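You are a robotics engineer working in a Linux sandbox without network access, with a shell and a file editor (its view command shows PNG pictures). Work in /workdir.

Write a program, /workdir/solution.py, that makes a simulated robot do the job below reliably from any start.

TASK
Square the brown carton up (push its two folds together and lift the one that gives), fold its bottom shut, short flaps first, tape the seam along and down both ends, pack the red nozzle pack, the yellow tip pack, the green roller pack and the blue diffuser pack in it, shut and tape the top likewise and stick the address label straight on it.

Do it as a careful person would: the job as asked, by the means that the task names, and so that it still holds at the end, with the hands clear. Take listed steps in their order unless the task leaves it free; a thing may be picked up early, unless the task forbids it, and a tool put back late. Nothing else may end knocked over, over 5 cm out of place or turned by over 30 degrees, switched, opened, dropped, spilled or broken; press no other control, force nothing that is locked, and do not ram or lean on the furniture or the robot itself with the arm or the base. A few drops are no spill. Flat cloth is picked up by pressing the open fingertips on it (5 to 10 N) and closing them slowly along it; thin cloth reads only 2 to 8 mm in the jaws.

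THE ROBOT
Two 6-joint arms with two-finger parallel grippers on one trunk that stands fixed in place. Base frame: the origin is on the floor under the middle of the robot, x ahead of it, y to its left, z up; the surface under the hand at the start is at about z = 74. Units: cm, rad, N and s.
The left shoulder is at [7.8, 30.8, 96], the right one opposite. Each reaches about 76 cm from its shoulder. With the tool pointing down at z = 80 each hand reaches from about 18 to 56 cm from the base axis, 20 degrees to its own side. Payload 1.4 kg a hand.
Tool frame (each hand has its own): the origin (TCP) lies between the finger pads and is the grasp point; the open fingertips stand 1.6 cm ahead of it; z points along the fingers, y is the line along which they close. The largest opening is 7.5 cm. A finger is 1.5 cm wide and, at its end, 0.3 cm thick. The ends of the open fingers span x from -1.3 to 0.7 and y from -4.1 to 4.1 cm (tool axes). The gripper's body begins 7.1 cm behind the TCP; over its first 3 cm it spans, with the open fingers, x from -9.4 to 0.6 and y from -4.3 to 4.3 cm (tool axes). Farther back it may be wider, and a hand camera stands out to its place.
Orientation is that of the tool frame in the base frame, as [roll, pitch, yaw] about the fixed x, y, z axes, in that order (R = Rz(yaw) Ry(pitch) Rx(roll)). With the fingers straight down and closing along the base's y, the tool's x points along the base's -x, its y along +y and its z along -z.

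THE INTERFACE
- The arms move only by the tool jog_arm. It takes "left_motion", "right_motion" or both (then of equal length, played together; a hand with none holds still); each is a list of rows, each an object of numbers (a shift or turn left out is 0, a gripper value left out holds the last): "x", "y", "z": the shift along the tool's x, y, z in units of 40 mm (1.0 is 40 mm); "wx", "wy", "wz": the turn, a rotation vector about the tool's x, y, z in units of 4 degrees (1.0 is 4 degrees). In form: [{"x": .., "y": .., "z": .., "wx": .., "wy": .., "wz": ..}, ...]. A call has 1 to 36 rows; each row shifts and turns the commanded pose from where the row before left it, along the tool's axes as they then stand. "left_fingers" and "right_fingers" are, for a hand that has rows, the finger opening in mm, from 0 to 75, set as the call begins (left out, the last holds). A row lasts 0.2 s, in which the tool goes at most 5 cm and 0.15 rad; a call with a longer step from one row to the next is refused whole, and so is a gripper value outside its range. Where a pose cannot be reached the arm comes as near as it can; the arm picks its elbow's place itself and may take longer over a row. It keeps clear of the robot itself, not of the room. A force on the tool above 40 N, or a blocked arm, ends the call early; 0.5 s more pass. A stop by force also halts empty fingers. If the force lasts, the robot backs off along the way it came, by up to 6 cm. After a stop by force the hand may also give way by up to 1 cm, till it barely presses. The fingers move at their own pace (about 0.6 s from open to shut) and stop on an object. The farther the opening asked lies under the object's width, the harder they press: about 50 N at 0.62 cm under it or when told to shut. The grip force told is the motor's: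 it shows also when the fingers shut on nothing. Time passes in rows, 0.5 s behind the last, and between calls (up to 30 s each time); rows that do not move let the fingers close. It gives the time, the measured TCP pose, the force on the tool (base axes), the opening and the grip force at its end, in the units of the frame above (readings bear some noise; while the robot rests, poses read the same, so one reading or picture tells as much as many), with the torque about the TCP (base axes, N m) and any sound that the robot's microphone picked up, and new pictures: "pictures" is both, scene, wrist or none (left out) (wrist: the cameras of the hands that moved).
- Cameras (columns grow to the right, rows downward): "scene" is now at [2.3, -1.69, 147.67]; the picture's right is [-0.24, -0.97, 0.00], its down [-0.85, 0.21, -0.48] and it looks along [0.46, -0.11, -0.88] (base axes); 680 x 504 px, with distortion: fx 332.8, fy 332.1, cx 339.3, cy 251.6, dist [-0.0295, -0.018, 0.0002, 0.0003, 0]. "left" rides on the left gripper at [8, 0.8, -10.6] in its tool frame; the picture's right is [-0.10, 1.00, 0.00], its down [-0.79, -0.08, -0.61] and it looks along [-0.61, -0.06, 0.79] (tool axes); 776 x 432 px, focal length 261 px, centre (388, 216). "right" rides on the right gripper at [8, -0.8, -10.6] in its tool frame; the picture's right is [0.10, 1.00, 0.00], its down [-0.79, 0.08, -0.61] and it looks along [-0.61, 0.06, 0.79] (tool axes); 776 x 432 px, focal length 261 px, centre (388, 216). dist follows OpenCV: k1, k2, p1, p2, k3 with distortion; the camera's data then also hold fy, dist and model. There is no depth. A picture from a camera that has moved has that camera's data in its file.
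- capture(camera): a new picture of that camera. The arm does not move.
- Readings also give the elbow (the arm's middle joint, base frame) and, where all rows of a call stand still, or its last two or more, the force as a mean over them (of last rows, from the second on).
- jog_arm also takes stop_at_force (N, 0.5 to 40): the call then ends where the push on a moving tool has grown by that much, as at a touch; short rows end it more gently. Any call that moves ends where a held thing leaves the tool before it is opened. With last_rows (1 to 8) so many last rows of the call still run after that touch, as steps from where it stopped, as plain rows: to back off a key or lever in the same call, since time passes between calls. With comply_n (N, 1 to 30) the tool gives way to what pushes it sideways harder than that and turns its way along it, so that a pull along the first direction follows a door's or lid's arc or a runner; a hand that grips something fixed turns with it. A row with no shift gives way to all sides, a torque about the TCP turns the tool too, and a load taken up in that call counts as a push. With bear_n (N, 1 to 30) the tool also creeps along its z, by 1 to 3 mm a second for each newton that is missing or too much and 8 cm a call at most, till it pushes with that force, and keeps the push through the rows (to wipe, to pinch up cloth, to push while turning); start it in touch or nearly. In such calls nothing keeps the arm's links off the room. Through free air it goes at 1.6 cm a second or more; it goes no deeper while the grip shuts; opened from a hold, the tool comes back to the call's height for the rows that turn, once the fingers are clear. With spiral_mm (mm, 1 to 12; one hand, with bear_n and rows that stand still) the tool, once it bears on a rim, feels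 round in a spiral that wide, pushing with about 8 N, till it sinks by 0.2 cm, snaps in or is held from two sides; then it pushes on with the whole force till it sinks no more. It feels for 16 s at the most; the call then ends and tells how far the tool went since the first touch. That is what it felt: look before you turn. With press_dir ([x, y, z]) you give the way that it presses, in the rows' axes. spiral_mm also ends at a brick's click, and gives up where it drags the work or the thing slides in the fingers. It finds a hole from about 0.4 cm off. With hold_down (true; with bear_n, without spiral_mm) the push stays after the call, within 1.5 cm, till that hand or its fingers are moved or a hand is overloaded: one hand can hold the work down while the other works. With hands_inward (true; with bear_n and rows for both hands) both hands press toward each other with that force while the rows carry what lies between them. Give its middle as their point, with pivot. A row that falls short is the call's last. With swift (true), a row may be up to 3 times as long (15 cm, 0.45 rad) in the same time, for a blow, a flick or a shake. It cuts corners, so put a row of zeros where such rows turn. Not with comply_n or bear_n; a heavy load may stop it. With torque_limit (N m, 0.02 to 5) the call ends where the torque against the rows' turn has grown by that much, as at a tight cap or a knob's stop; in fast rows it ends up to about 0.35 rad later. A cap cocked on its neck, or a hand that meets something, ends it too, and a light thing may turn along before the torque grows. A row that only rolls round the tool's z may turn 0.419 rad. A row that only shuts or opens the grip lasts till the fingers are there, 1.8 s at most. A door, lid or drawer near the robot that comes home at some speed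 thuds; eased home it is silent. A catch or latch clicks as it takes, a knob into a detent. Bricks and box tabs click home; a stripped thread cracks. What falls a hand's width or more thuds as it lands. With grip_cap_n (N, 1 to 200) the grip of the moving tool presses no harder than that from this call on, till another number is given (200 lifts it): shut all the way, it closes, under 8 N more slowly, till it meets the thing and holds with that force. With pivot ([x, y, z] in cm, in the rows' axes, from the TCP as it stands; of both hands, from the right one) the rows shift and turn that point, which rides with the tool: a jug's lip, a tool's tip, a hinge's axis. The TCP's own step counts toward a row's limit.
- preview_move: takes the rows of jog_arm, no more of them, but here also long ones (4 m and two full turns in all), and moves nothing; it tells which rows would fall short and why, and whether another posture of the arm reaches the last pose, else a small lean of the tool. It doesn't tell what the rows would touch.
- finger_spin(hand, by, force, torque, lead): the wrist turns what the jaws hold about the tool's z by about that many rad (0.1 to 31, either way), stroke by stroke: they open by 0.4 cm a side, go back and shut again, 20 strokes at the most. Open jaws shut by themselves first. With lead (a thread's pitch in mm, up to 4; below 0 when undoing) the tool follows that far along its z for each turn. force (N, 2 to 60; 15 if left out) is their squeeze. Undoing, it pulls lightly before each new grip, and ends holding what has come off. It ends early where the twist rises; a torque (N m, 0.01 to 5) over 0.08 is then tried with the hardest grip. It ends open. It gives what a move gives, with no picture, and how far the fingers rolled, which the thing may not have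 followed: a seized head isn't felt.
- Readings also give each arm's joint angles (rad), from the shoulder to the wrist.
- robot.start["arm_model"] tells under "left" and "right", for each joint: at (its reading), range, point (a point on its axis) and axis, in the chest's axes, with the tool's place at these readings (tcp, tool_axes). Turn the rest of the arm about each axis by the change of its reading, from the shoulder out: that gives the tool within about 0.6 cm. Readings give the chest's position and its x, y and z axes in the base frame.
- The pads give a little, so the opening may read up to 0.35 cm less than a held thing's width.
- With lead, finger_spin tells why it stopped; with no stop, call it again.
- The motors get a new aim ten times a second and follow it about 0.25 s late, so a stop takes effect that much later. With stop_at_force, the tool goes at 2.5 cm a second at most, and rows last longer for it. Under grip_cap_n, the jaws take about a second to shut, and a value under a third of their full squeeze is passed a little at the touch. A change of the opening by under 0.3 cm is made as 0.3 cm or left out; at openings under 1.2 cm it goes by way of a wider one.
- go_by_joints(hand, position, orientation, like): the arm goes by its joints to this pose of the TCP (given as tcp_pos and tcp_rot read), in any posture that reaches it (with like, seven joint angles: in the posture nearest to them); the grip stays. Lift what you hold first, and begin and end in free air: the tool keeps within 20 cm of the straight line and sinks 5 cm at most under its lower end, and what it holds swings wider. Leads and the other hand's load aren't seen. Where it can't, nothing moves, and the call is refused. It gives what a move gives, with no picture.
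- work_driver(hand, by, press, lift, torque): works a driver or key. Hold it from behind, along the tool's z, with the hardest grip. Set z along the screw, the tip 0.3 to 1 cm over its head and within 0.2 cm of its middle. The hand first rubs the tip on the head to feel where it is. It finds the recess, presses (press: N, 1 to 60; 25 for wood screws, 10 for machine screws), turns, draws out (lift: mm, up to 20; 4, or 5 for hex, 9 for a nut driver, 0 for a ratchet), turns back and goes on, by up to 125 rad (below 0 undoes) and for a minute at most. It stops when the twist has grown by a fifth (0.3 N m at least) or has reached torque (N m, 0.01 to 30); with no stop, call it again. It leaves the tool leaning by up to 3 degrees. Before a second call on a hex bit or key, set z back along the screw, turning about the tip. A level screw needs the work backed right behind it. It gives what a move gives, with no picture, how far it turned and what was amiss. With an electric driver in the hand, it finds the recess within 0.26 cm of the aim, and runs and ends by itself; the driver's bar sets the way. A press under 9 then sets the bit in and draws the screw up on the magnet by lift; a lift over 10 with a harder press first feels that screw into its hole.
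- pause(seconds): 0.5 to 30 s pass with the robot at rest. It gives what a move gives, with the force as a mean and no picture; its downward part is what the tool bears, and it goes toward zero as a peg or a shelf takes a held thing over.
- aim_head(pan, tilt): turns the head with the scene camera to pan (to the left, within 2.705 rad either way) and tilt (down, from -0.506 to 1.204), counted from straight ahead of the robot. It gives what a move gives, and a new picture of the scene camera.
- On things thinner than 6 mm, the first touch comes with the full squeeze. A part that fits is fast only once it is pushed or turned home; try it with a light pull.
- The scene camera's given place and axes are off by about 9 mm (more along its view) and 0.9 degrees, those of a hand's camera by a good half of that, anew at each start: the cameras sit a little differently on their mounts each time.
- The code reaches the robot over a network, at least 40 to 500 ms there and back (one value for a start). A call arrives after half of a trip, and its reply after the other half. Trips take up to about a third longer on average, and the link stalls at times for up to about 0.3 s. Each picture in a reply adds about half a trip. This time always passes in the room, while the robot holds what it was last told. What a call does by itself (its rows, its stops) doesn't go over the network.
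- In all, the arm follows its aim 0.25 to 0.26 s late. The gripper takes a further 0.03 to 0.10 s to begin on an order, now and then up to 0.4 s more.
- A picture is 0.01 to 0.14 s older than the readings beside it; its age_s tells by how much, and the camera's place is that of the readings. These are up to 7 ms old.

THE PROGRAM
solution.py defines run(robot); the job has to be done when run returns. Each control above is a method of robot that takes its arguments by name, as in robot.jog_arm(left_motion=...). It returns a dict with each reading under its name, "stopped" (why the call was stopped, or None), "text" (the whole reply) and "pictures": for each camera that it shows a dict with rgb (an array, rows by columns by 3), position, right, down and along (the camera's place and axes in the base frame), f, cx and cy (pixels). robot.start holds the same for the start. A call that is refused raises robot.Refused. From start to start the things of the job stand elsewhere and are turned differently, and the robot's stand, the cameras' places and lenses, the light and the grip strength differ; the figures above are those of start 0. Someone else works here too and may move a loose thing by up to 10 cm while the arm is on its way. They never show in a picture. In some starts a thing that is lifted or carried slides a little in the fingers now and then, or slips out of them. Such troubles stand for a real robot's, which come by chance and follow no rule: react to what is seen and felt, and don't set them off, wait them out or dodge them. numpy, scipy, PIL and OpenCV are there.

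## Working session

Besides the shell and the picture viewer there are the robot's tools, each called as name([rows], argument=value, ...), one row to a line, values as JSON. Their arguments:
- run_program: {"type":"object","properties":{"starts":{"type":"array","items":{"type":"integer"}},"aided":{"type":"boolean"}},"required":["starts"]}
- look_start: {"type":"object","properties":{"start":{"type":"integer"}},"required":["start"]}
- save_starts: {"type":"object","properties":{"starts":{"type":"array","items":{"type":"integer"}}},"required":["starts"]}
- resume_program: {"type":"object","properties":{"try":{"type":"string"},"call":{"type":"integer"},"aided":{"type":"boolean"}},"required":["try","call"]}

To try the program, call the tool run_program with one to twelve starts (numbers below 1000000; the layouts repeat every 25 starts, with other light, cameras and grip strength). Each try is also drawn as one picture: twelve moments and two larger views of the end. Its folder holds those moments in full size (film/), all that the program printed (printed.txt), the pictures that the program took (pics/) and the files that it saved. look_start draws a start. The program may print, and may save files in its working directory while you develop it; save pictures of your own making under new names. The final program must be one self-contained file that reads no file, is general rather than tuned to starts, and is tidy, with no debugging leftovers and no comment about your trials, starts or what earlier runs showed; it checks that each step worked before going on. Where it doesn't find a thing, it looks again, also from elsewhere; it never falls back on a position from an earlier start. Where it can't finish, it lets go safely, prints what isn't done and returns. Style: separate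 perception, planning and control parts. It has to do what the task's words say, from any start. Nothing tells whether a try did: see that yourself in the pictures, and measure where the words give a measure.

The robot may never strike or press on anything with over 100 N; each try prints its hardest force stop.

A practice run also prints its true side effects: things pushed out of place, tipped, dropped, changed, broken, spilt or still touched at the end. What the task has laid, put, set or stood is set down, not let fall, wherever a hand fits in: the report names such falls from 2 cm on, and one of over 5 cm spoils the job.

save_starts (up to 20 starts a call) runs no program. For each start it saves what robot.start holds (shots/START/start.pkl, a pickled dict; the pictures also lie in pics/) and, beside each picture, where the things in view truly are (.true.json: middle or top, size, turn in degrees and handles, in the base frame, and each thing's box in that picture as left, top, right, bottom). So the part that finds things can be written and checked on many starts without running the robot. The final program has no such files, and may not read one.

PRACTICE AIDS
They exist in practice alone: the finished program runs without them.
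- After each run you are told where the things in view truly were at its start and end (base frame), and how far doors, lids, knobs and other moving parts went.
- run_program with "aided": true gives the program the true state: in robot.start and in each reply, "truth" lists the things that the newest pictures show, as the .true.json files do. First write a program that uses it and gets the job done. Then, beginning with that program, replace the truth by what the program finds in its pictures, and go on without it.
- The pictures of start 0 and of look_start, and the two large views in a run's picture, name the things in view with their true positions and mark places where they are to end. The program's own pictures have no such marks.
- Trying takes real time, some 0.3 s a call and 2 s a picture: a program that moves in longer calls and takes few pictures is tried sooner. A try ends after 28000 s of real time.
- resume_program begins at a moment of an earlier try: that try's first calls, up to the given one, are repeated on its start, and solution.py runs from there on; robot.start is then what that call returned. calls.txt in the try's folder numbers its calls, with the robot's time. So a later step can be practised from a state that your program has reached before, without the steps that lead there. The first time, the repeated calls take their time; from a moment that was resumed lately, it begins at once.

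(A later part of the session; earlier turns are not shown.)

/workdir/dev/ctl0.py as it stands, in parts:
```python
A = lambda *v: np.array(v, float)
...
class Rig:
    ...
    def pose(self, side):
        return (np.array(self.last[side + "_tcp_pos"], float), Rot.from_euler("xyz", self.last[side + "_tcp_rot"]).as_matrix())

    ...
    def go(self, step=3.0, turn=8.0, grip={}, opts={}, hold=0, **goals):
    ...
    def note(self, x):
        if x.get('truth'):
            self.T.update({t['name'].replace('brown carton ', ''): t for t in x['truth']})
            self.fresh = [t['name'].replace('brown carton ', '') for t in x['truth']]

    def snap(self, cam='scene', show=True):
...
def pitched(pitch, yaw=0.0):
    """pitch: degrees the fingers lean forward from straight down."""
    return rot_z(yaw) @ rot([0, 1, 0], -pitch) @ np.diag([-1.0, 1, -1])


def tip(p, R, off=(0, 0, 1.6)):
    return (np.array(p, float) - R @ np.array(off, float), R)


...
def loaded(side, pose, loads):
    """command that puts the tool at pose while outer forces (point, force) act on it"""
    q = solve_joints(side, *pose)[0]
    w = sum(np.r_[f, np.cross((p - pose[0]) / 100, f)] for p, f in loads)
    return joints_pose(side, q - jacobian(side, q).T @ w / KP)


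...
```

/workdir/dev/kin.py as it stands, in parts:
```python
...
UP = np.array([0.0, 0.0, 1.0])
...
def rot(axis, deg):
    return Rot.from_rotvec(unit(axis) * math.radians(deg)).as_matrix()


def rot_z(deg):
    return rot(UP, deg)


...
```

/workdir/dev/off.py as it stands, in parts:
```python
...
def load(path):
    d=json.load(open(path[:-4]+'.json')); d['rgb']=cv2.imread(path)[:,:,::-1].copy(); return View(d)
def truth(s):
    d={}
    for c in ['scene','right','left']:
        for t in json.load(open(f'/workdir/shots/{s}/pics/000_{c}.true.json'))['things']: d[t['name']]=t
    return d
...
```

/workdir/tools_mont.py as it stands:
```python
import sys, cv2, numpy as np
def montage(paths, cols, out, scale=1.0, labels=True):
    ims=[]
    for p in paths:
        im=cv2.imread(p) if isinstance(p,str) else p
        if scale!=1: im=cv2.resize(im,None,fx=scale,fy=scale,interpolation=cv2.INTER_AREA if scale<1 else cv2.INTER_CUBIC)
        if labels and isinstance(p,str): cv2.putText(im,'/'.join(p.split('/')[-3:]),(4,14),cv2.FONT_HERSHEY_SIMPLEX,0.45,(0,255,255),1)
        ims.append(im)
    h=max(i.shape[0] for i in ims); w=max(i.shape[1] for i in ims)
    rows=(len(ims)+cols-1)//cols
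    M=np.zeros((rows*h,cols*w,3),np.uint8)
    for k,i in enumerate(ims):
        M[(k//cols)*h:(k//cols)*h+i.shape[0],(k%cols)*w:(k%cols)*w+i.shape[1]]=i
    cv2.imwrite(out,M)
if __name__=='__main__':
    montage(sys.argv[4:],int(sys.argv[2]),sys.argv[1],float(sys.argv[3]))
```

```bash
cd /workdir && ls && ls dev runs && cat dev/ctl0.py && cat dev/e8.py && cat dev/kin.py && cat mk.sh dry.py
```

```text
dev
dry.py
mk.sh
pics
runs
sc.py
shots
solution.py
stack.py
start0
tools_mont.py
v
dev:
cam.py
ctl0.py
e1.py
e2.py
e3.py
e4.py
e5.py
e6.py
e7.py
e8.py
e9.py
kin.py
off.py
reach1.py
reach2.py
survey.py

runs:
003_start1
004_start4
005_start4
006_start4
007_start4
008_start4
009_start4
010_start4
011_start4
012_start4
013_start4
014_start4
015_start20
016_start4
017_start4
018_start20
019_start20
020_start20
021_start14
A = lambda *v: np.array(v, float)
np.set_printoptions(precision=2, suppress=True, linewidth=170)


class Rig:
    def __init__(self, robot):
        self.robot = robot
        self.last = robot.start
        self.cmd = {s: self.pose(s) for s in MIRROR}
        self.quiet = False
        self.T = {}
        self.n = 0
        self.log = []

    def pose(self, side):
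        return (np.array(self.last[side + "_tcp_pos"], float), Rot.from_euler("xyz", self.last[side + "_tcp_rot"]).as_matrix())

    def rows(self, start, poses):
        p, R = start
        out = []
        for q, Q in poses:
            d = R.T @ (q - p) / 4.0
            w = np.degrees(Rot.from_matrix(R.T @ Q).as_rotvec()) / 4.0
            out.append(dict(zip(("x", "y", "z", "wx", "wy", "wz"), map(float, np.r_[d, w]))))
            p, R = q, Q
        return out

    def line(self, a, b, n):
        w = Rot.from_matrix(a[1].T @ b[1]).as_rotvec()
        return [(a[0] + (b[0] - a[0]) * t, a[1] @ Rot.from_rotvec(w * t).as_matrix()) for t in np.arange(1, n + 1) / n]

    def go(self, step=3.0, turn=8.0, grip={}, opts={}, hold=0, **goals):
        goals = {s: (g if isinstance(g, list) else [g]) for s, g in goals.items()}
        path = {s: [] for s in goals}
        at = {s: self.cmd[s] for s in goals}
        for k in range(max(len(g) for g in goals.values())):
            n = 1
            nxt = {s: g[min(k, len(g) - 1)] for s, g in goals.items()}
            for s, g in nxt.items():
                n = max(n, int(np.linalg.norm(g[0] - at[s][0]) / step) + 1, int(angle_between(at[s][1], g[1]) / turn) + 1)
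            for s, g in nxt.items():
                path[s] += self.line(at[s], g, n)
            at = nxt
        for s in path:
            path[s] += [path[s][-1]] * hold
            ms = [solve_joints(s, *p)[1] for p in path[s]]
            if min(ms) < 0:
                k = int(np.argmin(ms))
                print('!! unreachable', s, k, len(ms), round(min(ms), 2), solve_joints(s, *path[s][k])[0])
        N = len(next(iter(path.values())))
        for i in range(0, N, 36):
            kw = dict(opts)
            if i + 36 < N:
                kw.pop('pictures', None)
            for s in path:
                kw[s + "_motion"] = self.rows(self.cmd[s], path[s][i:i + 36])
                self.cmd[s] = path[s][i:i + 36][-1]
            for s, v in grip.items():
                kw[s + "_fingers"] = v
            self.last = self.robot.jog_arm(**kw)
            self.n += 1
            self.log.append((self.n, dict(self.cmd), {k: v for k, v in self.last.items() if k not in ('pictures', 'text')}))
            import pickle
            pickle.dump(self.log, open('log.pkl', 'wb'))
            if self.last['stopped']:
                break
        for s in goals:
            self.report(s)
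            if self.last['stopped'] or 'bear_n' in opts or 'comply_n' in opts:
                self.cmd[s] = self.pose(s)
        self.note(self.last)
        return self.last

    def report(self, s):
        p, R = self.pose(s)
        if not self.quiet:
            print('#%d' % self.n, s[0], self.cmd[s][0].round(1), 'e', (p - self.cmd[s][0]).round(2), np.degrees(Rot.from_matrix(R @ self.cmd[s][1].T).as_rotvec()).round(1), 'F', self.last[s + '_contact_force'], 'g', self.last[s + '_finger_gap'], self.last['stopped'] or '', self.last.get('sound', ''))

    def note(self, x):
        if x.get('truth'):
            self.T.update({t['name'].replace('brown carton ', ''): t for t in x['truth']})
            self.fresh = [t['name'].replace('brown carton ', '') for t in x['truth']]

    def snap(self, cam='scene', show=True):
        x = self.robot.capture(camera=cam)
        self.n += 1
        self.note(x)
        if show and x.get('truth'):
            c = self.T.get('brown carton')
            print('   #%d' % self.n, c and (c['centre'], c['yaw'], c['tilt']), {''.join(w[0] if w not in ('back', 'bottom') else w[:2] for w in k.split()): self.T[k]['now'] for k in self.fresh if 'now' in self.T[k]})
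        return x

    def shift(self, side, d):
        return (self.cmd[side][0] + np.array(d, float), self.cmd[side][1])


def pitched(pitch, yaw=0.0):
    """pitch: degrees the fingers lean forward from straight down."""
    return rot_z(yaw) @ rot([0, 1, 0], -pitch) @ np.diag([-1.0, 1, -1])


def tip(p, R, off=(0, 0, 1.6)):
    return (np.array(p, float) - R @ np.array(off, float), R)


def gun_R(m, lam):
    h = np.cross(UP, m)
    x = -(UP * math.cos(math.radians(lam)) + m * math.sin(math.radians(lam)))
    return np.column_stack([x, np.cross(h, x), h])


def joints_pose(side, q):
    m = MIRROR[side]
    pitch = q[1] + q[2] + q[3]
    Rp = rot_z(math.degrees(m * q[0]))
    r = SHOULDER_OUT + UPPER * math.sin(q[1]) + FORE * math.sin(q[1] + q[2] - FORE_BEND) + WRIST * math.sin(pitch)
    h = UPPER * math.cos(q[1]) + FORE * math.cos(q[1] + q[2] - FORE_BEND) + WRIST * math.cos(pitch)
    R = Rp @ Rot.from_euler("YXZ", [pitch, m * (q[4] - math.pi / 2), m * q[5]]).as_matrix()
    w = np.array([6.01, -30.0 * m, SHOULDER_Z]) + Rp @ np.array([r, 0, h])
    return w + HAND * R[:, 2] + CRANK * R[:, 0], R


def jpath(side, a, b, n=8):
    qa, qb = solve_joints(side, *a)[0], solve_joints(side, *b)[0]
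    return [joints_pose(side, qa + (qb - qa) * t) for t in np.arange(1, n) / n] + [b]


CAM_POS = {"left": np.array([8, 0.8, -10.6]), "right": np.array([8, -0.8, -10.6])}


KP = A(80, 80, 80, 10, 10, 10)


def jacobian(side, q):
    p, R = joints_pose(side, q)
    J = np.zeros((6, 6))
    for i in range(6):
        p2, R2 = joints_pose(side, q + np.eye(6)[i] * 1e-5)
        J[:3, i] = (p2 - p) / 1e-3
        J[3:, i] = Rot.from_matrix(R2 @ R.T).as_rotvec() / 1e-5
    return J


def loaded(side, pose, loads):
    """command that puts the tool at pose while outer forces (point, force) act on it"""
    q = solve_joints(side, *pose)[0]
    w = sum(np.r_[f, np.cross((p - pose[0]) / 100, f)] for p, f in loads)
    return joints_pose(side, q - jacobian(side, q).T @ w / KP)


def flapR(side, el, lam, yaw=0, cam=1):
    m = MIRROR[side]; d = A(math.cos(math.radians(el)), 0, -math.sin(math.radians(el))); s = A(0, m, 0)
    l = math.radians(lam); z = d * math.cos(l) + s * math.sin(l); x = (-s * math.cos(l) + d * math.sin(l)) * cam
    return rot_z(yaw) @ tool_axes(z, x)
def run(robot):
    r = Rig(robot)
    r.note(robot.start)
    c = r.T['brown carton']; C0=A(*c['centre']); C0[2]=74; Rc=rot_z(c['yaw']+90)
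    W=lambda x,y,z: C0+Rc@A(x,y,z)
    RL=Rc@rot_z(12)@rot([1,0,0],-52)@pitched(0,0); RR=Rc@rot_z(-45)@rot([1,0,0],50)@pitched(0,0)
    OL=A(0,3.9,1.6); OR=A(0,0,1.6)
    L=lambda p: tip(p,RL,OL)
    r.quiet=True
    r.go(left=L(W(0,12.8,8)), right=tip(W(0,-28,8),RR), grip=dict(left=75,right=0))
    r.go(left=L(W(0,12.8,2)), right=tip(W(0,-28,2),RR), step=1.5)
    r.go(left=L(W(0,12.8,-1.5)), right=tip(W(0,-28,-1.5),RR), step=0.5)
    tipof=lambda s: r.pose(s)[0]+r.pose(s)[1]@(OL if s=='left' else OR)
    zl=tipof('left')[2]-74; zr=tipof('right')[2]-74; print(zl,zr)
    r.go(left=L(W(0,12.8,zl+.3)), right=tip(W(0,-28,zr+LIFT),RR), step=1.5)
    print(tipof('left')[2]-74-zl,tipof('right')[2]-74-zr)
    r.go(left=L(W(0,10.8,zl+.1)), right=tip(W(0,-25.5,zr+LIFT),RR), step=1.0)
    print(tipof('left')[2]-74-zl,tipof('right')[2]-74-zr)
    a,c=tipof('left'),tipof('right'); a[2]=74+zl; print(a,c)
    d=Rc@A(0,1,0)
    for F,up in ((4,0),(7,2),(10,3),(13,3),(16,3),(19,3),(22,3),(25,3)):
        cc=c+UP*up
        r.go(left=loaded('left',L(a),[(a,d*F*0.6+UP*8)]),right=loaded('right',tip(cc,RR),[(cc,-d*F+UP*F*up/37)]), step=0.8,turn=2,opts=dict(pictures='wrist' if F==7 else 'none'))
        x=r.snap(show=False); t=r.T['brown carton']
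        print(F,'lw',r.T['left wall']['now'],'tilt',t['tilt'],t['centre'],'L',tipof('left')-a,r.last['left_contact_force'],'R',tipof('right')-cc,r.last['right_contact_force'],r.last['stopped'])
        if r.T['left wall']['now']>10 or r.last['stopped']: break
LIFT=0.55
import math
import numpy as np
import cv2
from scipy.spatial.transform import Rotation as Rot

UP = np.array([0.0, 0.0, 1.0])


def unit(v):
    v = np.asarray(v, float)
    return v / np.linalg.norm(v)


def rot(axis, deg):
    return Rot.from_rotvec(unit(axis) * math.radians(deg)).as_matrix()


def rot_z(deg):
    return rot(UP, deg)


def tool_axes(z, x):
    """Tool orientation with the fingers along z and the camera's side towards x."""
    z = unit(z)
    x = unit(np.asarray(x, float) - z * np.dot(x, z))
    return np.column_stack([x, np.cross(z, x), z])


def angle_between(Ra, Rb):
    return math.degrees(Rot.from_matrix(Ra.T @ Rb).magnitude())


# Link lengths of an arm (cm) and its joint limits (rad).
SHOULDER_Z, SHOULDER_OUT, UPPER, FORE, FORE_BEND, WRIST, HAND, CRANK = 96.02, 2.0, 26.4, 25.225, 0.24, 7.39, 16.64, 4.4
JOINT_LOW = np.array([-2.583, -1.536, 0.035, -1.536, 0.035, -2.059])
JOINT_HIGH = np.array([3.019, 2.059, 3.054, 1.536, 3.107, 2.059])
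MIRROR = {"left": -1.0, "right": 1.0}


def solve_joints(side, p, R):
    """Joint angles for a tool pose and how far (rad) the tightest joint stays within its limits."""
    m = MIRROR[side]
    w = np.asarray(p, float) - HAND * R[:, 2] - CRANK * R[:, 0] - np.array([6.01, -30.0 * m, SHOULDER_Z])
    pan = math.atan2(w[1], w[0])
    c, s = math.cos(pan), math.sin(pan)
    L = np.array([[c, s, 0], [-s, c, 0], [0, 0, 1.0]]) @ R
    bend = math.asin(max(-1.0, min(1.0, -L[1, 2])))
    pitch = math.atan2(L[0, 2], L[2, 2])
    if pitch < -1.0:
        pitch += 2 * math.pi
    roll = math.atan2(L[1, 0], L[1, 1])
    r = math.hypot(w[0], w[1]) - SHOULDER_OUT - WRIST * math.sin(pitch)
    h = w[2] - WRIST * math.cos(pitch)
    d = math.hypot(r, h)
    cos_elbow = (d * d - UPPER ** 2 - FORE ** 2) / (2 * UPPER * FORE)
    elbow = math.acos(max(-1.0, min(1.0, cos_elbow)))
    lift = math.atan2(r, h) - math.atan2(FORE * math.sin(elbow), UPPER + FORE * math.cos(elbow))
    q = np.array([m * pan, lift, elbow + FORE_BEND, pitch - lift - elbow - FORE_BEND, math.pi / 2 + m * bend, m * roll])
    margin = min((q - JOINT_LOW).min(), (JOINT_HIGH - q).min(), (UPPER + FORE - d) / 12.0)
    return q, margin
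cd /workdir; cat dev/kin.py dev/cam.py dev/ctl0.py "$@" > solution.py
#!/usr/bin/env python3
# dry.py START [RUN CALL]: runs solution.py on a kinematic stand-in that only follows the rows
import sys,pickle,json,glob,os,numpy as np
from scipy.spatial.transform import Rotation as Rot
s=int(sys.argv[1]); st=pickle.load(open(f'/workdir/shots/{s}/start.pkl','rb'))
tr={}
for c in ['scene','right','left']:
    for t in json.load(open(f'/workdir/shots/{s}/pics/000_{c}.true.json'))['things']: tr[t['name']]=t
st['truth']=list(tr.values())
if len(sys.argv)>2:
    log=pickle.load(open(glob.glob('/workdir/runs/%03d_*/log.pkl'%int(sys.argv[2]))[0],'rb'))
    st.update(log[-1][2]); st['truth']=st.get('truth') or list(tr.values())
class R:
    class Refused(Exception): pass
    start=st
    def __init__(s): s.x=dict(st)
    def jog_arm(s,**k):
        s.x=dict(s.x); s.x['stopped']=None
        for h in ('left','right'):
            p=np.array(s.x[h+'_tcp_pos'],float); Q=Rot.from_euler('xyz',s.x[h+'_tcp_rot'])
            for r in k.get(h+'_motion',[]):
                p=p+Q.apply([4*r.get(a,0) for a in 'xyz']); Q=Q*Rot.from_rotvec(np.radians([4*r.get('w'+a,0) for a in 'xyz']))
            s.x[h+'_tcp_pos']=p.tolist(); s.x[h+'_tcp_rot']=Q.as_euler('xyz').tolist()
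            if h+'_fingers' in k: s.x[h+'_finger_gap']=k[h+'_fingers']/10
        return s.x
    def capture(s,**k): return s.x
    def pause(s,**k): return s.x
os.makedirs('/tmp/dry',exist_ok=True); os.chdir('/tmp/dry')
g={}; exec(open('/workdir/solution.py').read(),g); g['run'](R())
```

View /workdir/start0/pics/000_scene.png

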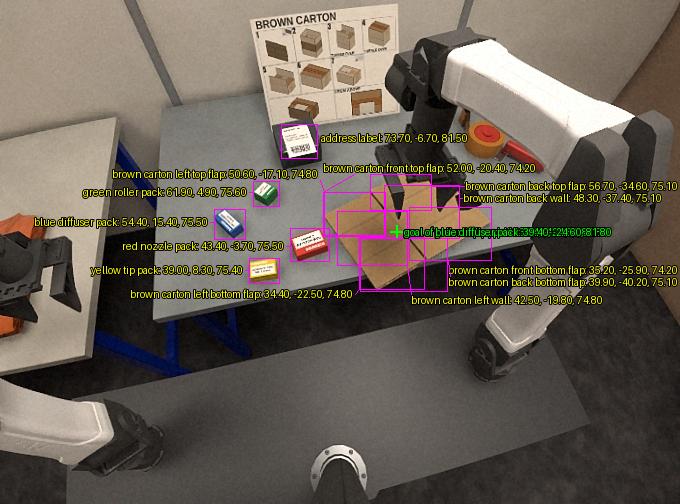

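```bash
cd /workdir && python3 -c "
import json
d=json.load(open('shots/14/pics/000_scene.true.json'))
for t in d['things']: print(t)
print([k for k in d if k!='things'])
" && cat dev/cam.py dev/off.py sc.py stack.py dev/e7.py && cat runs/006_start4/calls.txt | cut -c1-200 | head -40
```

```text
{'name': 'brown carton', 'centre': [49.0, -18.9, 74.2], 'size': [22.0, 10.1, 0.4], 'yaw': -79.0, 'tilt': 0, 'foot_top_z': [74.0, 74.3]}
{'name': 'red nozzle pack', 'centre': [37.3, 15.5, 75.5], 'size': [8.0, 5.4, 3.0], 'yaw': -151.0, 'tilt': 0, 'foot_top_z': [74.0, 77.0], 'box': [220, 299, 263, 345]}
{'name': 'brown carton inside', 'top': [44.6, -19.7, 81.8], 'size': [20.8, 13.8], 'yaw': -79.0}
{'name': 'yellow tip pack', 'centre': [47.9, 12.0, 75.4], 'size': [6.2, 4.2, 2.8], 'yaw': -144.0, 'tilt': 0, 'foot_top_z': [74.0, 76.8], 'box': [238, 262, 271, 294]}
{'name': 'green roller pack', 'centre': [66.7, -14.6, 75.6], 'size': [4.6, 4.6, 3.2], 'yaw': 137.0, 'tilt': 0, 'foot_top_z': [74.0, 77.2], 'box': [337, 190, 361, 214]}
{'name': 'blue diffuser pack', 'centre': [35.2, -1.5, 75.5], 'size': [7.2, 3.6, 3.0], 'yaw': -59.0, 'tilt': 0, 'foot_top_z': [74.0, 77.0], 'box': [301, 299, 337, 335]}
{'name': 'address label', 'centre': [65.6, 6.8, 81.5], 'size': [7.6, 11.4, 0.0], 'yaw': -77.0, 'tilt': 0, 'foot_top_z': [81.4, 81.6], 'box': [246, 182, 289, 222]}
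{'name': 'brown carton left bottom flap', 'centre': [40.0, -17.0, 74.8], 'handles': [[37.5, -19.9, 74.9]], 'moves': 'turns', 'axis': [0.18, -0.98, 0.03], 'pivot': [43.7, -16.3, 74.8], 'now': 0.0, 'shut_open': [90.0, 0.0], 'box': [348, 264, 419, 313]}
{'name': 'brown carton front bottom flap', 'centre': [40.2, -20.5, 74.2], 'handles': [[36.7, -17.5, 74.2]], 'moves': 'turns', 'axis': [-0.18, 0.98, 0.0], 'pivot': [44.0, -19.8, 74.2], 'now': 0.0, 'shut_open': [90.0, 0.0], 'box': [348, 266, 445, 314]}
{'name': 'brown carton left wall', 'centre': [48.3, -15.4, 74.8], 'moves': 'turns', 'axis': [-0.98, -0.18, 0.0], 'pivot': [49.7, -22.8, 74.9], 'now': 2.0, 'shut_open': [90.0, 0.0], 'box': [332, 236, 404, 285]}
{'name': 'brown carton back bottom flap', 'centre': [43.0, -35.2, 75.1], 'handles': [[40.7, -39.3, 75.1]], 'moves': 'turns', 'axis': [0.18, -0.98, 0.0], 'pivot': [46.7, -34.5, 75.1], 'now': 0.0, 'shut_open': [90.0, 0.0], 'box': [407, 238, 500, 291]}
{'name': 'brown carton back wall', 'centre': [51.7, -33.6, 75.1], 'moves': 'turns', 'axis': [-0.98, -0.18, 0.0], 'pivot': [53.7, -44.4, 74.9], 'now': 178.0, 'shut_open': [90.0, 0.0], 'box': [395, 209, 483, 265]}
{'name': 'brown carton left top flap', 'centre': [56.7, -13.9, 74.8], 'handles': [[59.6, -13.3, 74.8]], 'moves': 'turns', 'axis': [-0.18, 0.98, -0.03], 'pivot': [52.9, -14.6, 74.8], 'now': 0.0, 'shut_open': [90.0, 0.0], 'box': [324, 213, 383, 253]}
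{'name': 'brown carton front top flap', 'centre': [57.7, -17.3, 74.2], 'handles': [[60.6, -16.7, 74.2]], 'moves': 'turns', 'axis': [0.18, -0.98, 0.0], 'pivot': [54.0, -18.0, 74.2], 'now': 0.0, 'shut_open': [90.0, 0.0]}
{'name': 'brown carton back top flap', 'centre': [60.4, -32.0, 75.1], 'handles': [[63.4, -31.5, 75.1]], 'moves': 'turns', 'axis': [-0.18, 0.98, 0.0], 'pivot': [56.7, -32.7, 75.1], 'now': 0.0, 'shut_open': [90.0, 0.0], 'box': [376, 190, 460, 231]}
['time_s']
class View:
    """One picture with its camera model."""

    def __init__(self, pic):
        self.rgb = np.asarray(pic["rgb"]) if "rgb" in pic else None
        self.pos = np.array(pic["position"], float)
        axes = np.column_stack([pic["right"], pic["down"], pic["along"]]).astype(float)
        self.R = Rot.from_matrix(axes).as_matrix()
        self.K = np.array([[pic["f"], 0, pic["cx"]], [0, pic.get("fy", pic["f"]), pic["cy"]], [0, 0, 1.0]])
        self.dist = np.array(pic.get("dist", np.zeros(5)), float)

    def project(self, pts):
        c = (np.asarray(pts, float) - self.pos) @ self.R
        z = np.maximum(c[..., 2], 1e-3)
        x, y = c[..., 0] / z, c[..., 1] / z
        k1, k2, p1, p2, k3 = self.dist
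        r2 = np.minimum(x * x + y * y, 2.5)
        g = 1 + r2 * (k1 + r2 * (k2 + r2 * k3))
        xd = x * g + 2 * p1 * x * y + p2 * (r2 + 2 * x * x)
        yd = y * g + p1 * (r2 + 2 * y * y) + 2 * p2 * x * y
        return np.stack([self.K[0, 0] * xd + self.K[0, 2], self.K[1, 1] * yd + self.K[1, 2]], -1)

    def rays(self, px):
        px = np.asarray(px, float)
        n = cv2.undistortPoints(px.reshape(-1, 1, 2), self.K, self.dist).reshape(-1, 2)
        return (np.column_stack([n, np.ones(len(n))]) @ self.R.T).reshape(px.shape[:-1] + (3,))

    def at_height(self, px, z):
        d = self.rays(px)
        return self.pos + d * ((z - self.pos[2]) / d[..., 2])[..., None]
import sys,json,pickle,glob,os
sys.path.insert(0,'/workdir/dev'); sys.path.insert(0,'/workdir')
from kin import *
from tools_mont import montage
exec(open('/workdir/dev/cam.py').read())
np.set_printoptions(precision=2,suppress=True,linewidth=170)
def load(path):
    d=json.load(open(path[:-4]+'.json')); d['rgb']=cv2.imread(path)[:,:,::-1].copy(); return View(d)
def truth(s):
    d={}
    for c in ['scene','right','left']:
        for t in json.load(open(f'/workdir/shots/{s}/pics/000_{c}.true.json'))['things']: d[t['name']]=t
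    return d
def box_edges(c,size,yaw):
    R=rot_z(yaw); E=[]
    S=[np.array([a,b,cc]) for a in(-1,1) for b in (-1,1) for cc in (-1,1)]
    for i in range(8):
        for j in range(i):
            if np.abs(S[i]-S[j]).sum()==2: E.append([np.array(c)+R@(S[k]*np.array(size)/2) for k in (i,j)])
    return E
def draw(im,v,E,col=(0,255,0),k=1):
    for a,b in E:
        P=np.linspace(a,b,12); ok=((P-v.pos)@v.R[:,2])>1
        p=(v.project(P[ok])+0.5)*k-0.5
        if len(p)>1: cv2.polylines(im,[np.round(p*8).astype(np.int32)],False,col,1,cv2.LINE_AA,3)
def bgr(v,k=1):
    return cv2.resize(v.rgb[:,:,::-1].copy(),None,fx=k,fy=k,interpolation=cv2.INTER_CUBIC)
def rectify(v,origin,R,xr,yr,z,k=30):
    xs=np.arange(xr[0],xr[1],1/k); ys=np.arange(yr[1],yr[0],-1/k)
    X,Y=np.meshgrid(xs,ys); P=np.stack([X,Y,0*X],-1)@R.T+np.array([origin[0],origin[1],z])
    p=v.project(P).astype(np.float32)
    im=cv2.remap(v.rgb[:,:,::-1].copy(),p[...,0],p[...,1],cv2.INTER_CUBIC)
    for x in range(int(np.ceil(xr[0])),int(xr[1])+1):
        for y in range(int(np.ceil(yr[0])),int(yr[1])+1):
            cv2.circle(im,(int((x-xr[0])*k),int((yr[1]-y)*k)),3 if x%5==0 and y%5==0 else 1,(255,255,0) if x or y else (255,0,255),-1)
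    return im
#!/usr/bin/env python3
# usage: sc.py run cam cols scale x0,y0,x1,y1 [indices...]
import sys,glob,cv2
from tools_mont import montage
d=glob.glob('/workdir/runs/%03d_*'%int(sys.argv[1]))[0]
fs=sorted(glob.glob(d+'/pics/*_%s.png'%sys.argv[2])) if sys.argv[2]!='film' else sorted(glob.glob(d+'/film/*.png'))
if len(sys.argv)>6: fs=[fs[int(i)] for i in sys.argv[6:]]
ims=[]
for f in fs:
    im=cv2.imread(f)
    if sys.argv[2] in('left','right'): im=cv2.rotate(im,cv2.ROTATE_180)
    if sys.argv[5]!='-':
        x0,y0,x1,y1=map(int,sys.argv[5].split(',')); im=im[y0:y1,x0:x1]
    k=float(sys.argv[4]); im=cv2.resize(im,None,fx=k,fy=k,interpolation=cv2.INTER_CUBIC if k>1 else cv2.INTER_AREA)
    cv2.putText(im,f.split('/')[-1][:-4],(4,14),cv2.FONT_HERSHEY_SIMPLEX,0.45,(0,255,255),1); ims.append(im)
montage(ims,int(sys.argv[3]),'/workdir/v/m.png')
#!/usr/bin/env python3
import sys,subprocess,cv2,numpy as np
ims=[]
for a in sys.argv[1:]:
    subprocess.run('/workdir/sc.py '+a,shell=True); ims.append(cv2.imread('/workdir/v/m.png'))
w=max(i.shape[1] for i in ims)
cv2.imwrite('/workdir/v/m.png',np.vstack([np.pad(i,((0,0),(0,w-i.shape[1]),(0,0))) for i in ims]))
def run(robot):
    r = Rig(robot)
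    C0=A(41.5,-6.7,74); Rc=rot_z(-4)
    W=lambda x,y,z: C0+Rc@A(x,y,z)
    RL=Rc@rot([1,0,0],-35)@pitched(10,0)
    r.go(left=[r.shift('left',(0,2,6)),(A(30,20,100),flapR('left',70,40))],right=r.shift('right',(-6,-3,6)),grip=dict(left=60,right=60))
    R=flapR('right',54,40,-4); h=8.6
    P=W(-12.55+3.3,-15.6,h)
    r.go(right=jpath('right',r.cmd['right'],(P+A(-3.5,0,6),R)))
    r.go(right=[(P+A(-3.5,0,0),R),(P,R)],step=1.5); r.snap()
    r.go(right=(P+A(0,0,4.5),R),step=1.5)
    r.go(right=(P+A(0,0,4.5),R),grip=dict(right=0),hold=3); r.snap()
    Q=A(44.2,-23,74+25.1-1.3)
    r.go(right=[(P+A(3,0,12),flapR('right',62,40,-3)),(Q+A(0,0,2.5),flapR('right',90,40))],step=1.5,turn=4); r.snap()
    r.go(right=(Q,flapR('right',90,40)),step=0.7); r.snap()
1 2.4 s jog_arm
2 4.2 s jog_arm
3 5.2 s jog_arm
4 6.4 s jog_arm
5 7.4 s jog_arm
6 8.4 s jog_arm
7 8.5 s capture
8 9.8 s jog_arm
9 9.8 s capture
10 11.1 s jog_arm
11 11.2 s capture
12 12.4 s jog_arm
13 12.5 s capture
14 14.0 s jog_arm
15 14.1 s capture
16 15.8 s jog_arm
17 15.8 s capture
18 16.9 s jog_arm
19 17.0 s capture
20 18.4 s jog_arm
21 18.5 s capture
22 20.0 s jog_arm
23 20.1 s capture
24 21.6 s jog_arm
25 21.6 s capture
26 23.1 s jog_arm
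27 23.2 s capture
28 25.6 s jog_arm
29 25.7 s capture
30 36.4 s pause
31 36.5 s capture
```

```bash
cd /workdir && cat > dev/list.py <<'E'
from off import *
for s in range(25):
    T=truth(s); c=T['brown carton']; C0=np.array(c['centre']); Rc=rot_z(c['yaw']+90)
    out='%2d c(%.0f,%.0f) %4.0f '%(s,C0[0],C0[1],c['yaw']+90)
    for k in T:
        if 'pack' in k or 'label' in k or 'gun' in k or 'dispenser' in k:
            p=np.array(T[k]['centre']); 
            out+=' %s(%.0f,%.0f)'%(k[0] if 'pack' in k else k.split()[-1][:3],p[0],p[1])
            if 'pack' not in k: out+='%.0f'%T[k]['yaw']
    print(out)
E
cd dev && python3 list.py; cd ..; python3 - <<'E'
import cv2,numpy as np
from tools_mont import montage
ims=[]
for s in range(25):
    im=cv2.imread(f'shots/{s}/pics/000_scene.png')[20:400,100:640]; im=cv2.resize(im,None,fx=0.68,fy=0.68,interpolation=cv2.INTER_AREA); cv2.putText(im,str(s),(4,18),0,0.6,(0,255,255),2); ims.append(im)
montage(ims,5,'v/m.png')
E
```

```text
 0 c(44,-23)   18  r(43,-4) y(39,8) g(62,5) b(54,15) lab(74,-7)-87
 1 c(52,-12)    0  r(39,6) y(55,20) g(54,3) b(39,28) lab(69,13)-90 fee(72,13)-90
 2 c(46,-16)   21  r(37,8) y(47,4) g(46,16) b(57,10) lab(68,3)-77
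 3 c(39,-20)   10  r(55,-4) y(34,-1) g(42,-2) b(46,17) lab(67,5)-67
 4 c(41,-7)   -3  r(61,-1) y(42,14) g(31,12) b(47,25) lab(59,13)-90 fee(62,13)-90
 5 c(43,-13)   -6  r(39,21) y(34,10) g(51,9) b(48,26) lab(67,14)-99 gun(57,-42)15
 6 c(44,-28)   15  r(40,-6) y(49,20) g(52,-3) b(58,7) lab(70,1)-124
 7 c(47,-26)   79  r(39,-2) y(37,19) g(52,21) b(46,9) lab(62,2)-108
 8 c(54,-21)  -14  r(50,2) y(42,15) g(67,19) b(41,5) lab(70,-2)-72
 9 c(49,-24)    2  r(43,-3) y(59,-2) g(70,-3) b(43,23) lab(58,15)-103
10 c(49,-13)    7  r(39,16) y(34,29) g(53,6) b(39,7) lab(53,20)-79
11 c(47,-24)   91  r(30,-8) y(51,9) g(33,4) b(41,6) lab(60,-2)-111
12 c(51,-15)   33  r(41,10) y(44,27) g(54,25) b(54,10) lab(74,4)-77
13 c(43,-13)   26  r(50,7) y(37,24) g(49,28) b(56,19) lab(68,6)-106
14 c(49,-19)   11  r(37,16) y(48,12) g(67,-15) b(35,-2) lab(66,7)-77
15 c(38,-25)   42  r(36,-4) y(31,18) g(40,6) b(44,15) lab(60,-5)-54 fee(62,-3)-54
16 c(49,-18)   21  r(50,4) y(44,15) g(68,2) b(56,16) lab(67,21)-104 fee(70,20)-104
17 c(52,-18)    0  r(43,24) y(62,0) g(54,17) b(69,-9) lab(69,8)-90
18 c(46,-6)    5  r(41,12) y(50,12) g(60,5) b(50,24) lab(72,15)-66 fee(74,16)-66
19 c(44,-10)    2  r(45,7) y(48,27) g(45,18) b(67,-4) lab(64,25)-81
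20 c(52,-18)    0  r(40,14) y(58,22) g(47,4) b(50,23) lab(69,8)-90
21 c(46,-22)    0  r(39,-2) y(63,-8) g(42,19) b(53,15) lab(64,3)-90
22 c(33,-8)   12  r(31,12) y(42,14) g(49,24) b(35,36) lab(66,15)-113 fee(68,14)-113
23 c(46,-28)    0  r(35,6) y(50,11) g(43,-11) b(62,-17) lab(64,-2)-90
24 c(41,-13)   25  r(44,15) y(34,21) g(43,5) b(46,24) lab(66,9)-51 fee(68,11)-51
```

View /workdir/v/m.png

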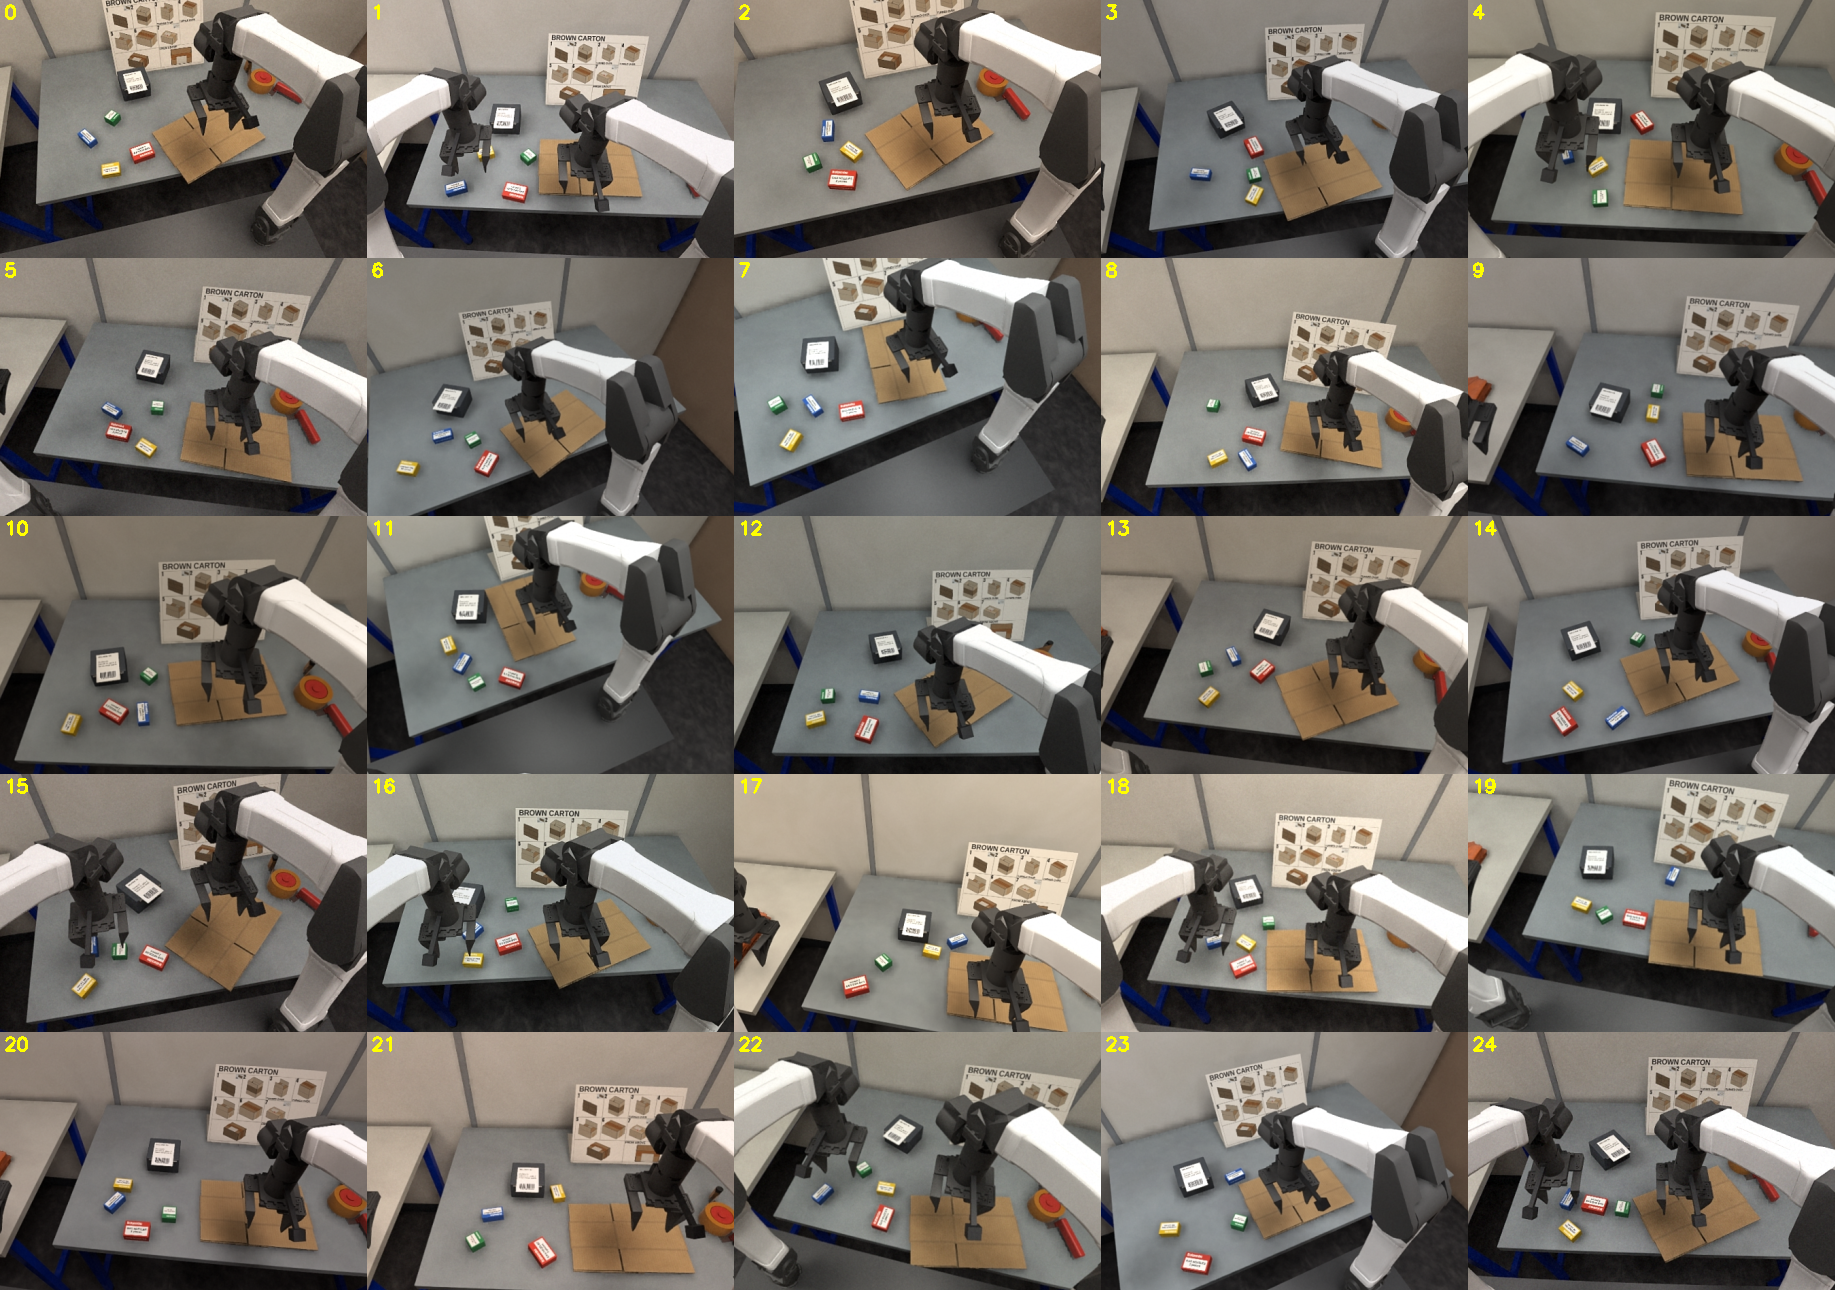

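```bash
cd /workdir && cat > dev/e8.py <<'E'
def run(robot):
    r = Rig(robot)
    r.note(robot.start)
    OL=A(0,3.9,1.6); OR=A(0,0,1.6)
    tipof=lambda s: r.pose(s)[0]+r.pose(s)[1]@(OL if s=='left' else OR)
    r.quiet=True
    for LIFT in (0.55,0.3,0.8,0.45):
        c = r.T['brown carton']; C0=A(*c['centre']); C0[2]=74; Rc=rot_z(c['yaw']+90)
        W=lambda x,y,z: C0+Rc@A(x,y,z)
        RL=Rc@rot_z(5)@rot([1,0,0],-50)@pitched(0,0); RR=Rc@rot_z(-20)@rot([1,0,0],45)@pitched(0,0)
        L=lambda p: tip(p,RL,OL)
        r.go(left=L(W(0,12.8,8)), right=tip(W(0,-28,8),RR), grip=dict(left=75,right=0))
        r.go(left=L(W(0,12.8,2)), right=tip(W(0,-28,2),RR), step=1.5)
        r.go(left=L(W(0,12.8,-1.5)), right=tip(W(0,-28,-1.5),RR), step=0.5)
        zl=tipof('left')[2]-74; zr=tipof('right')[2]-74; print('LIFT',LIFT,zl,zr,r.last['left_contact_force'],r.last['right_contact_force'])
        r.go(left=L(W(0,12.8,zl+.3)), right=tip(W(0,-28,zr+LIFT),RR), step=1.5)
        e=zr+LIFT-(tipof('right')[2]-74)
        r.go(left=L(W(0,10.8,zl+.1)), right=tip(W(0,-25.5,zr+LIFT+e),RR), step=1.0)
        print('  heights',e,tipof('left')[2]-74-zl,tipof('right')[2]-74-zr)
        a,c=tipof('left'),tipof('right'); a[2]=74+zl
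        d=Rc@A(0,1,0)
        for F,up in ((4,0),(7,2),(10,3),(13,3),(16,3),(19,3),(22,3)):
            cc=c+UP*up
            r.go(left=loaded('left',L(a),[(a,d*F*0.6+UP*8)]),right=loaded('right',tip(cc,RR),[(cc,-d*F+UP*F*up/37)]), step=0.8,turn=2,opts=dict(pictures='wrist' if F==7 else 'none'))
            x=r.snap(show=False); t=r.T['brown carton']
            print('  #',r.n,F,'lw',r.T['left wall']['now'],'tilt',t['tilt'],t['centre'],'L',tipof('left')-a,r.last['left_contact_force'],'R',tipof('right')-cc,r.last['right_contact_force'],r.last['stopped'])
            if r.T['left wall']['now']>10 or r.last['stopped']: break
        r.go(left=L(a+UP*0.),right=tip(c-d*1.5,RR),step=0.8,turn=2)
        r.go(left=L(a+d*2+UP*3),right=tip(c-d*2.5+UP*3,RR),step=0.8,turn=2)
        r.snap()
E
./mk.sh dev/e8.py && ./dry.py 5 | grep '!!'
```

```text
(no output)
```

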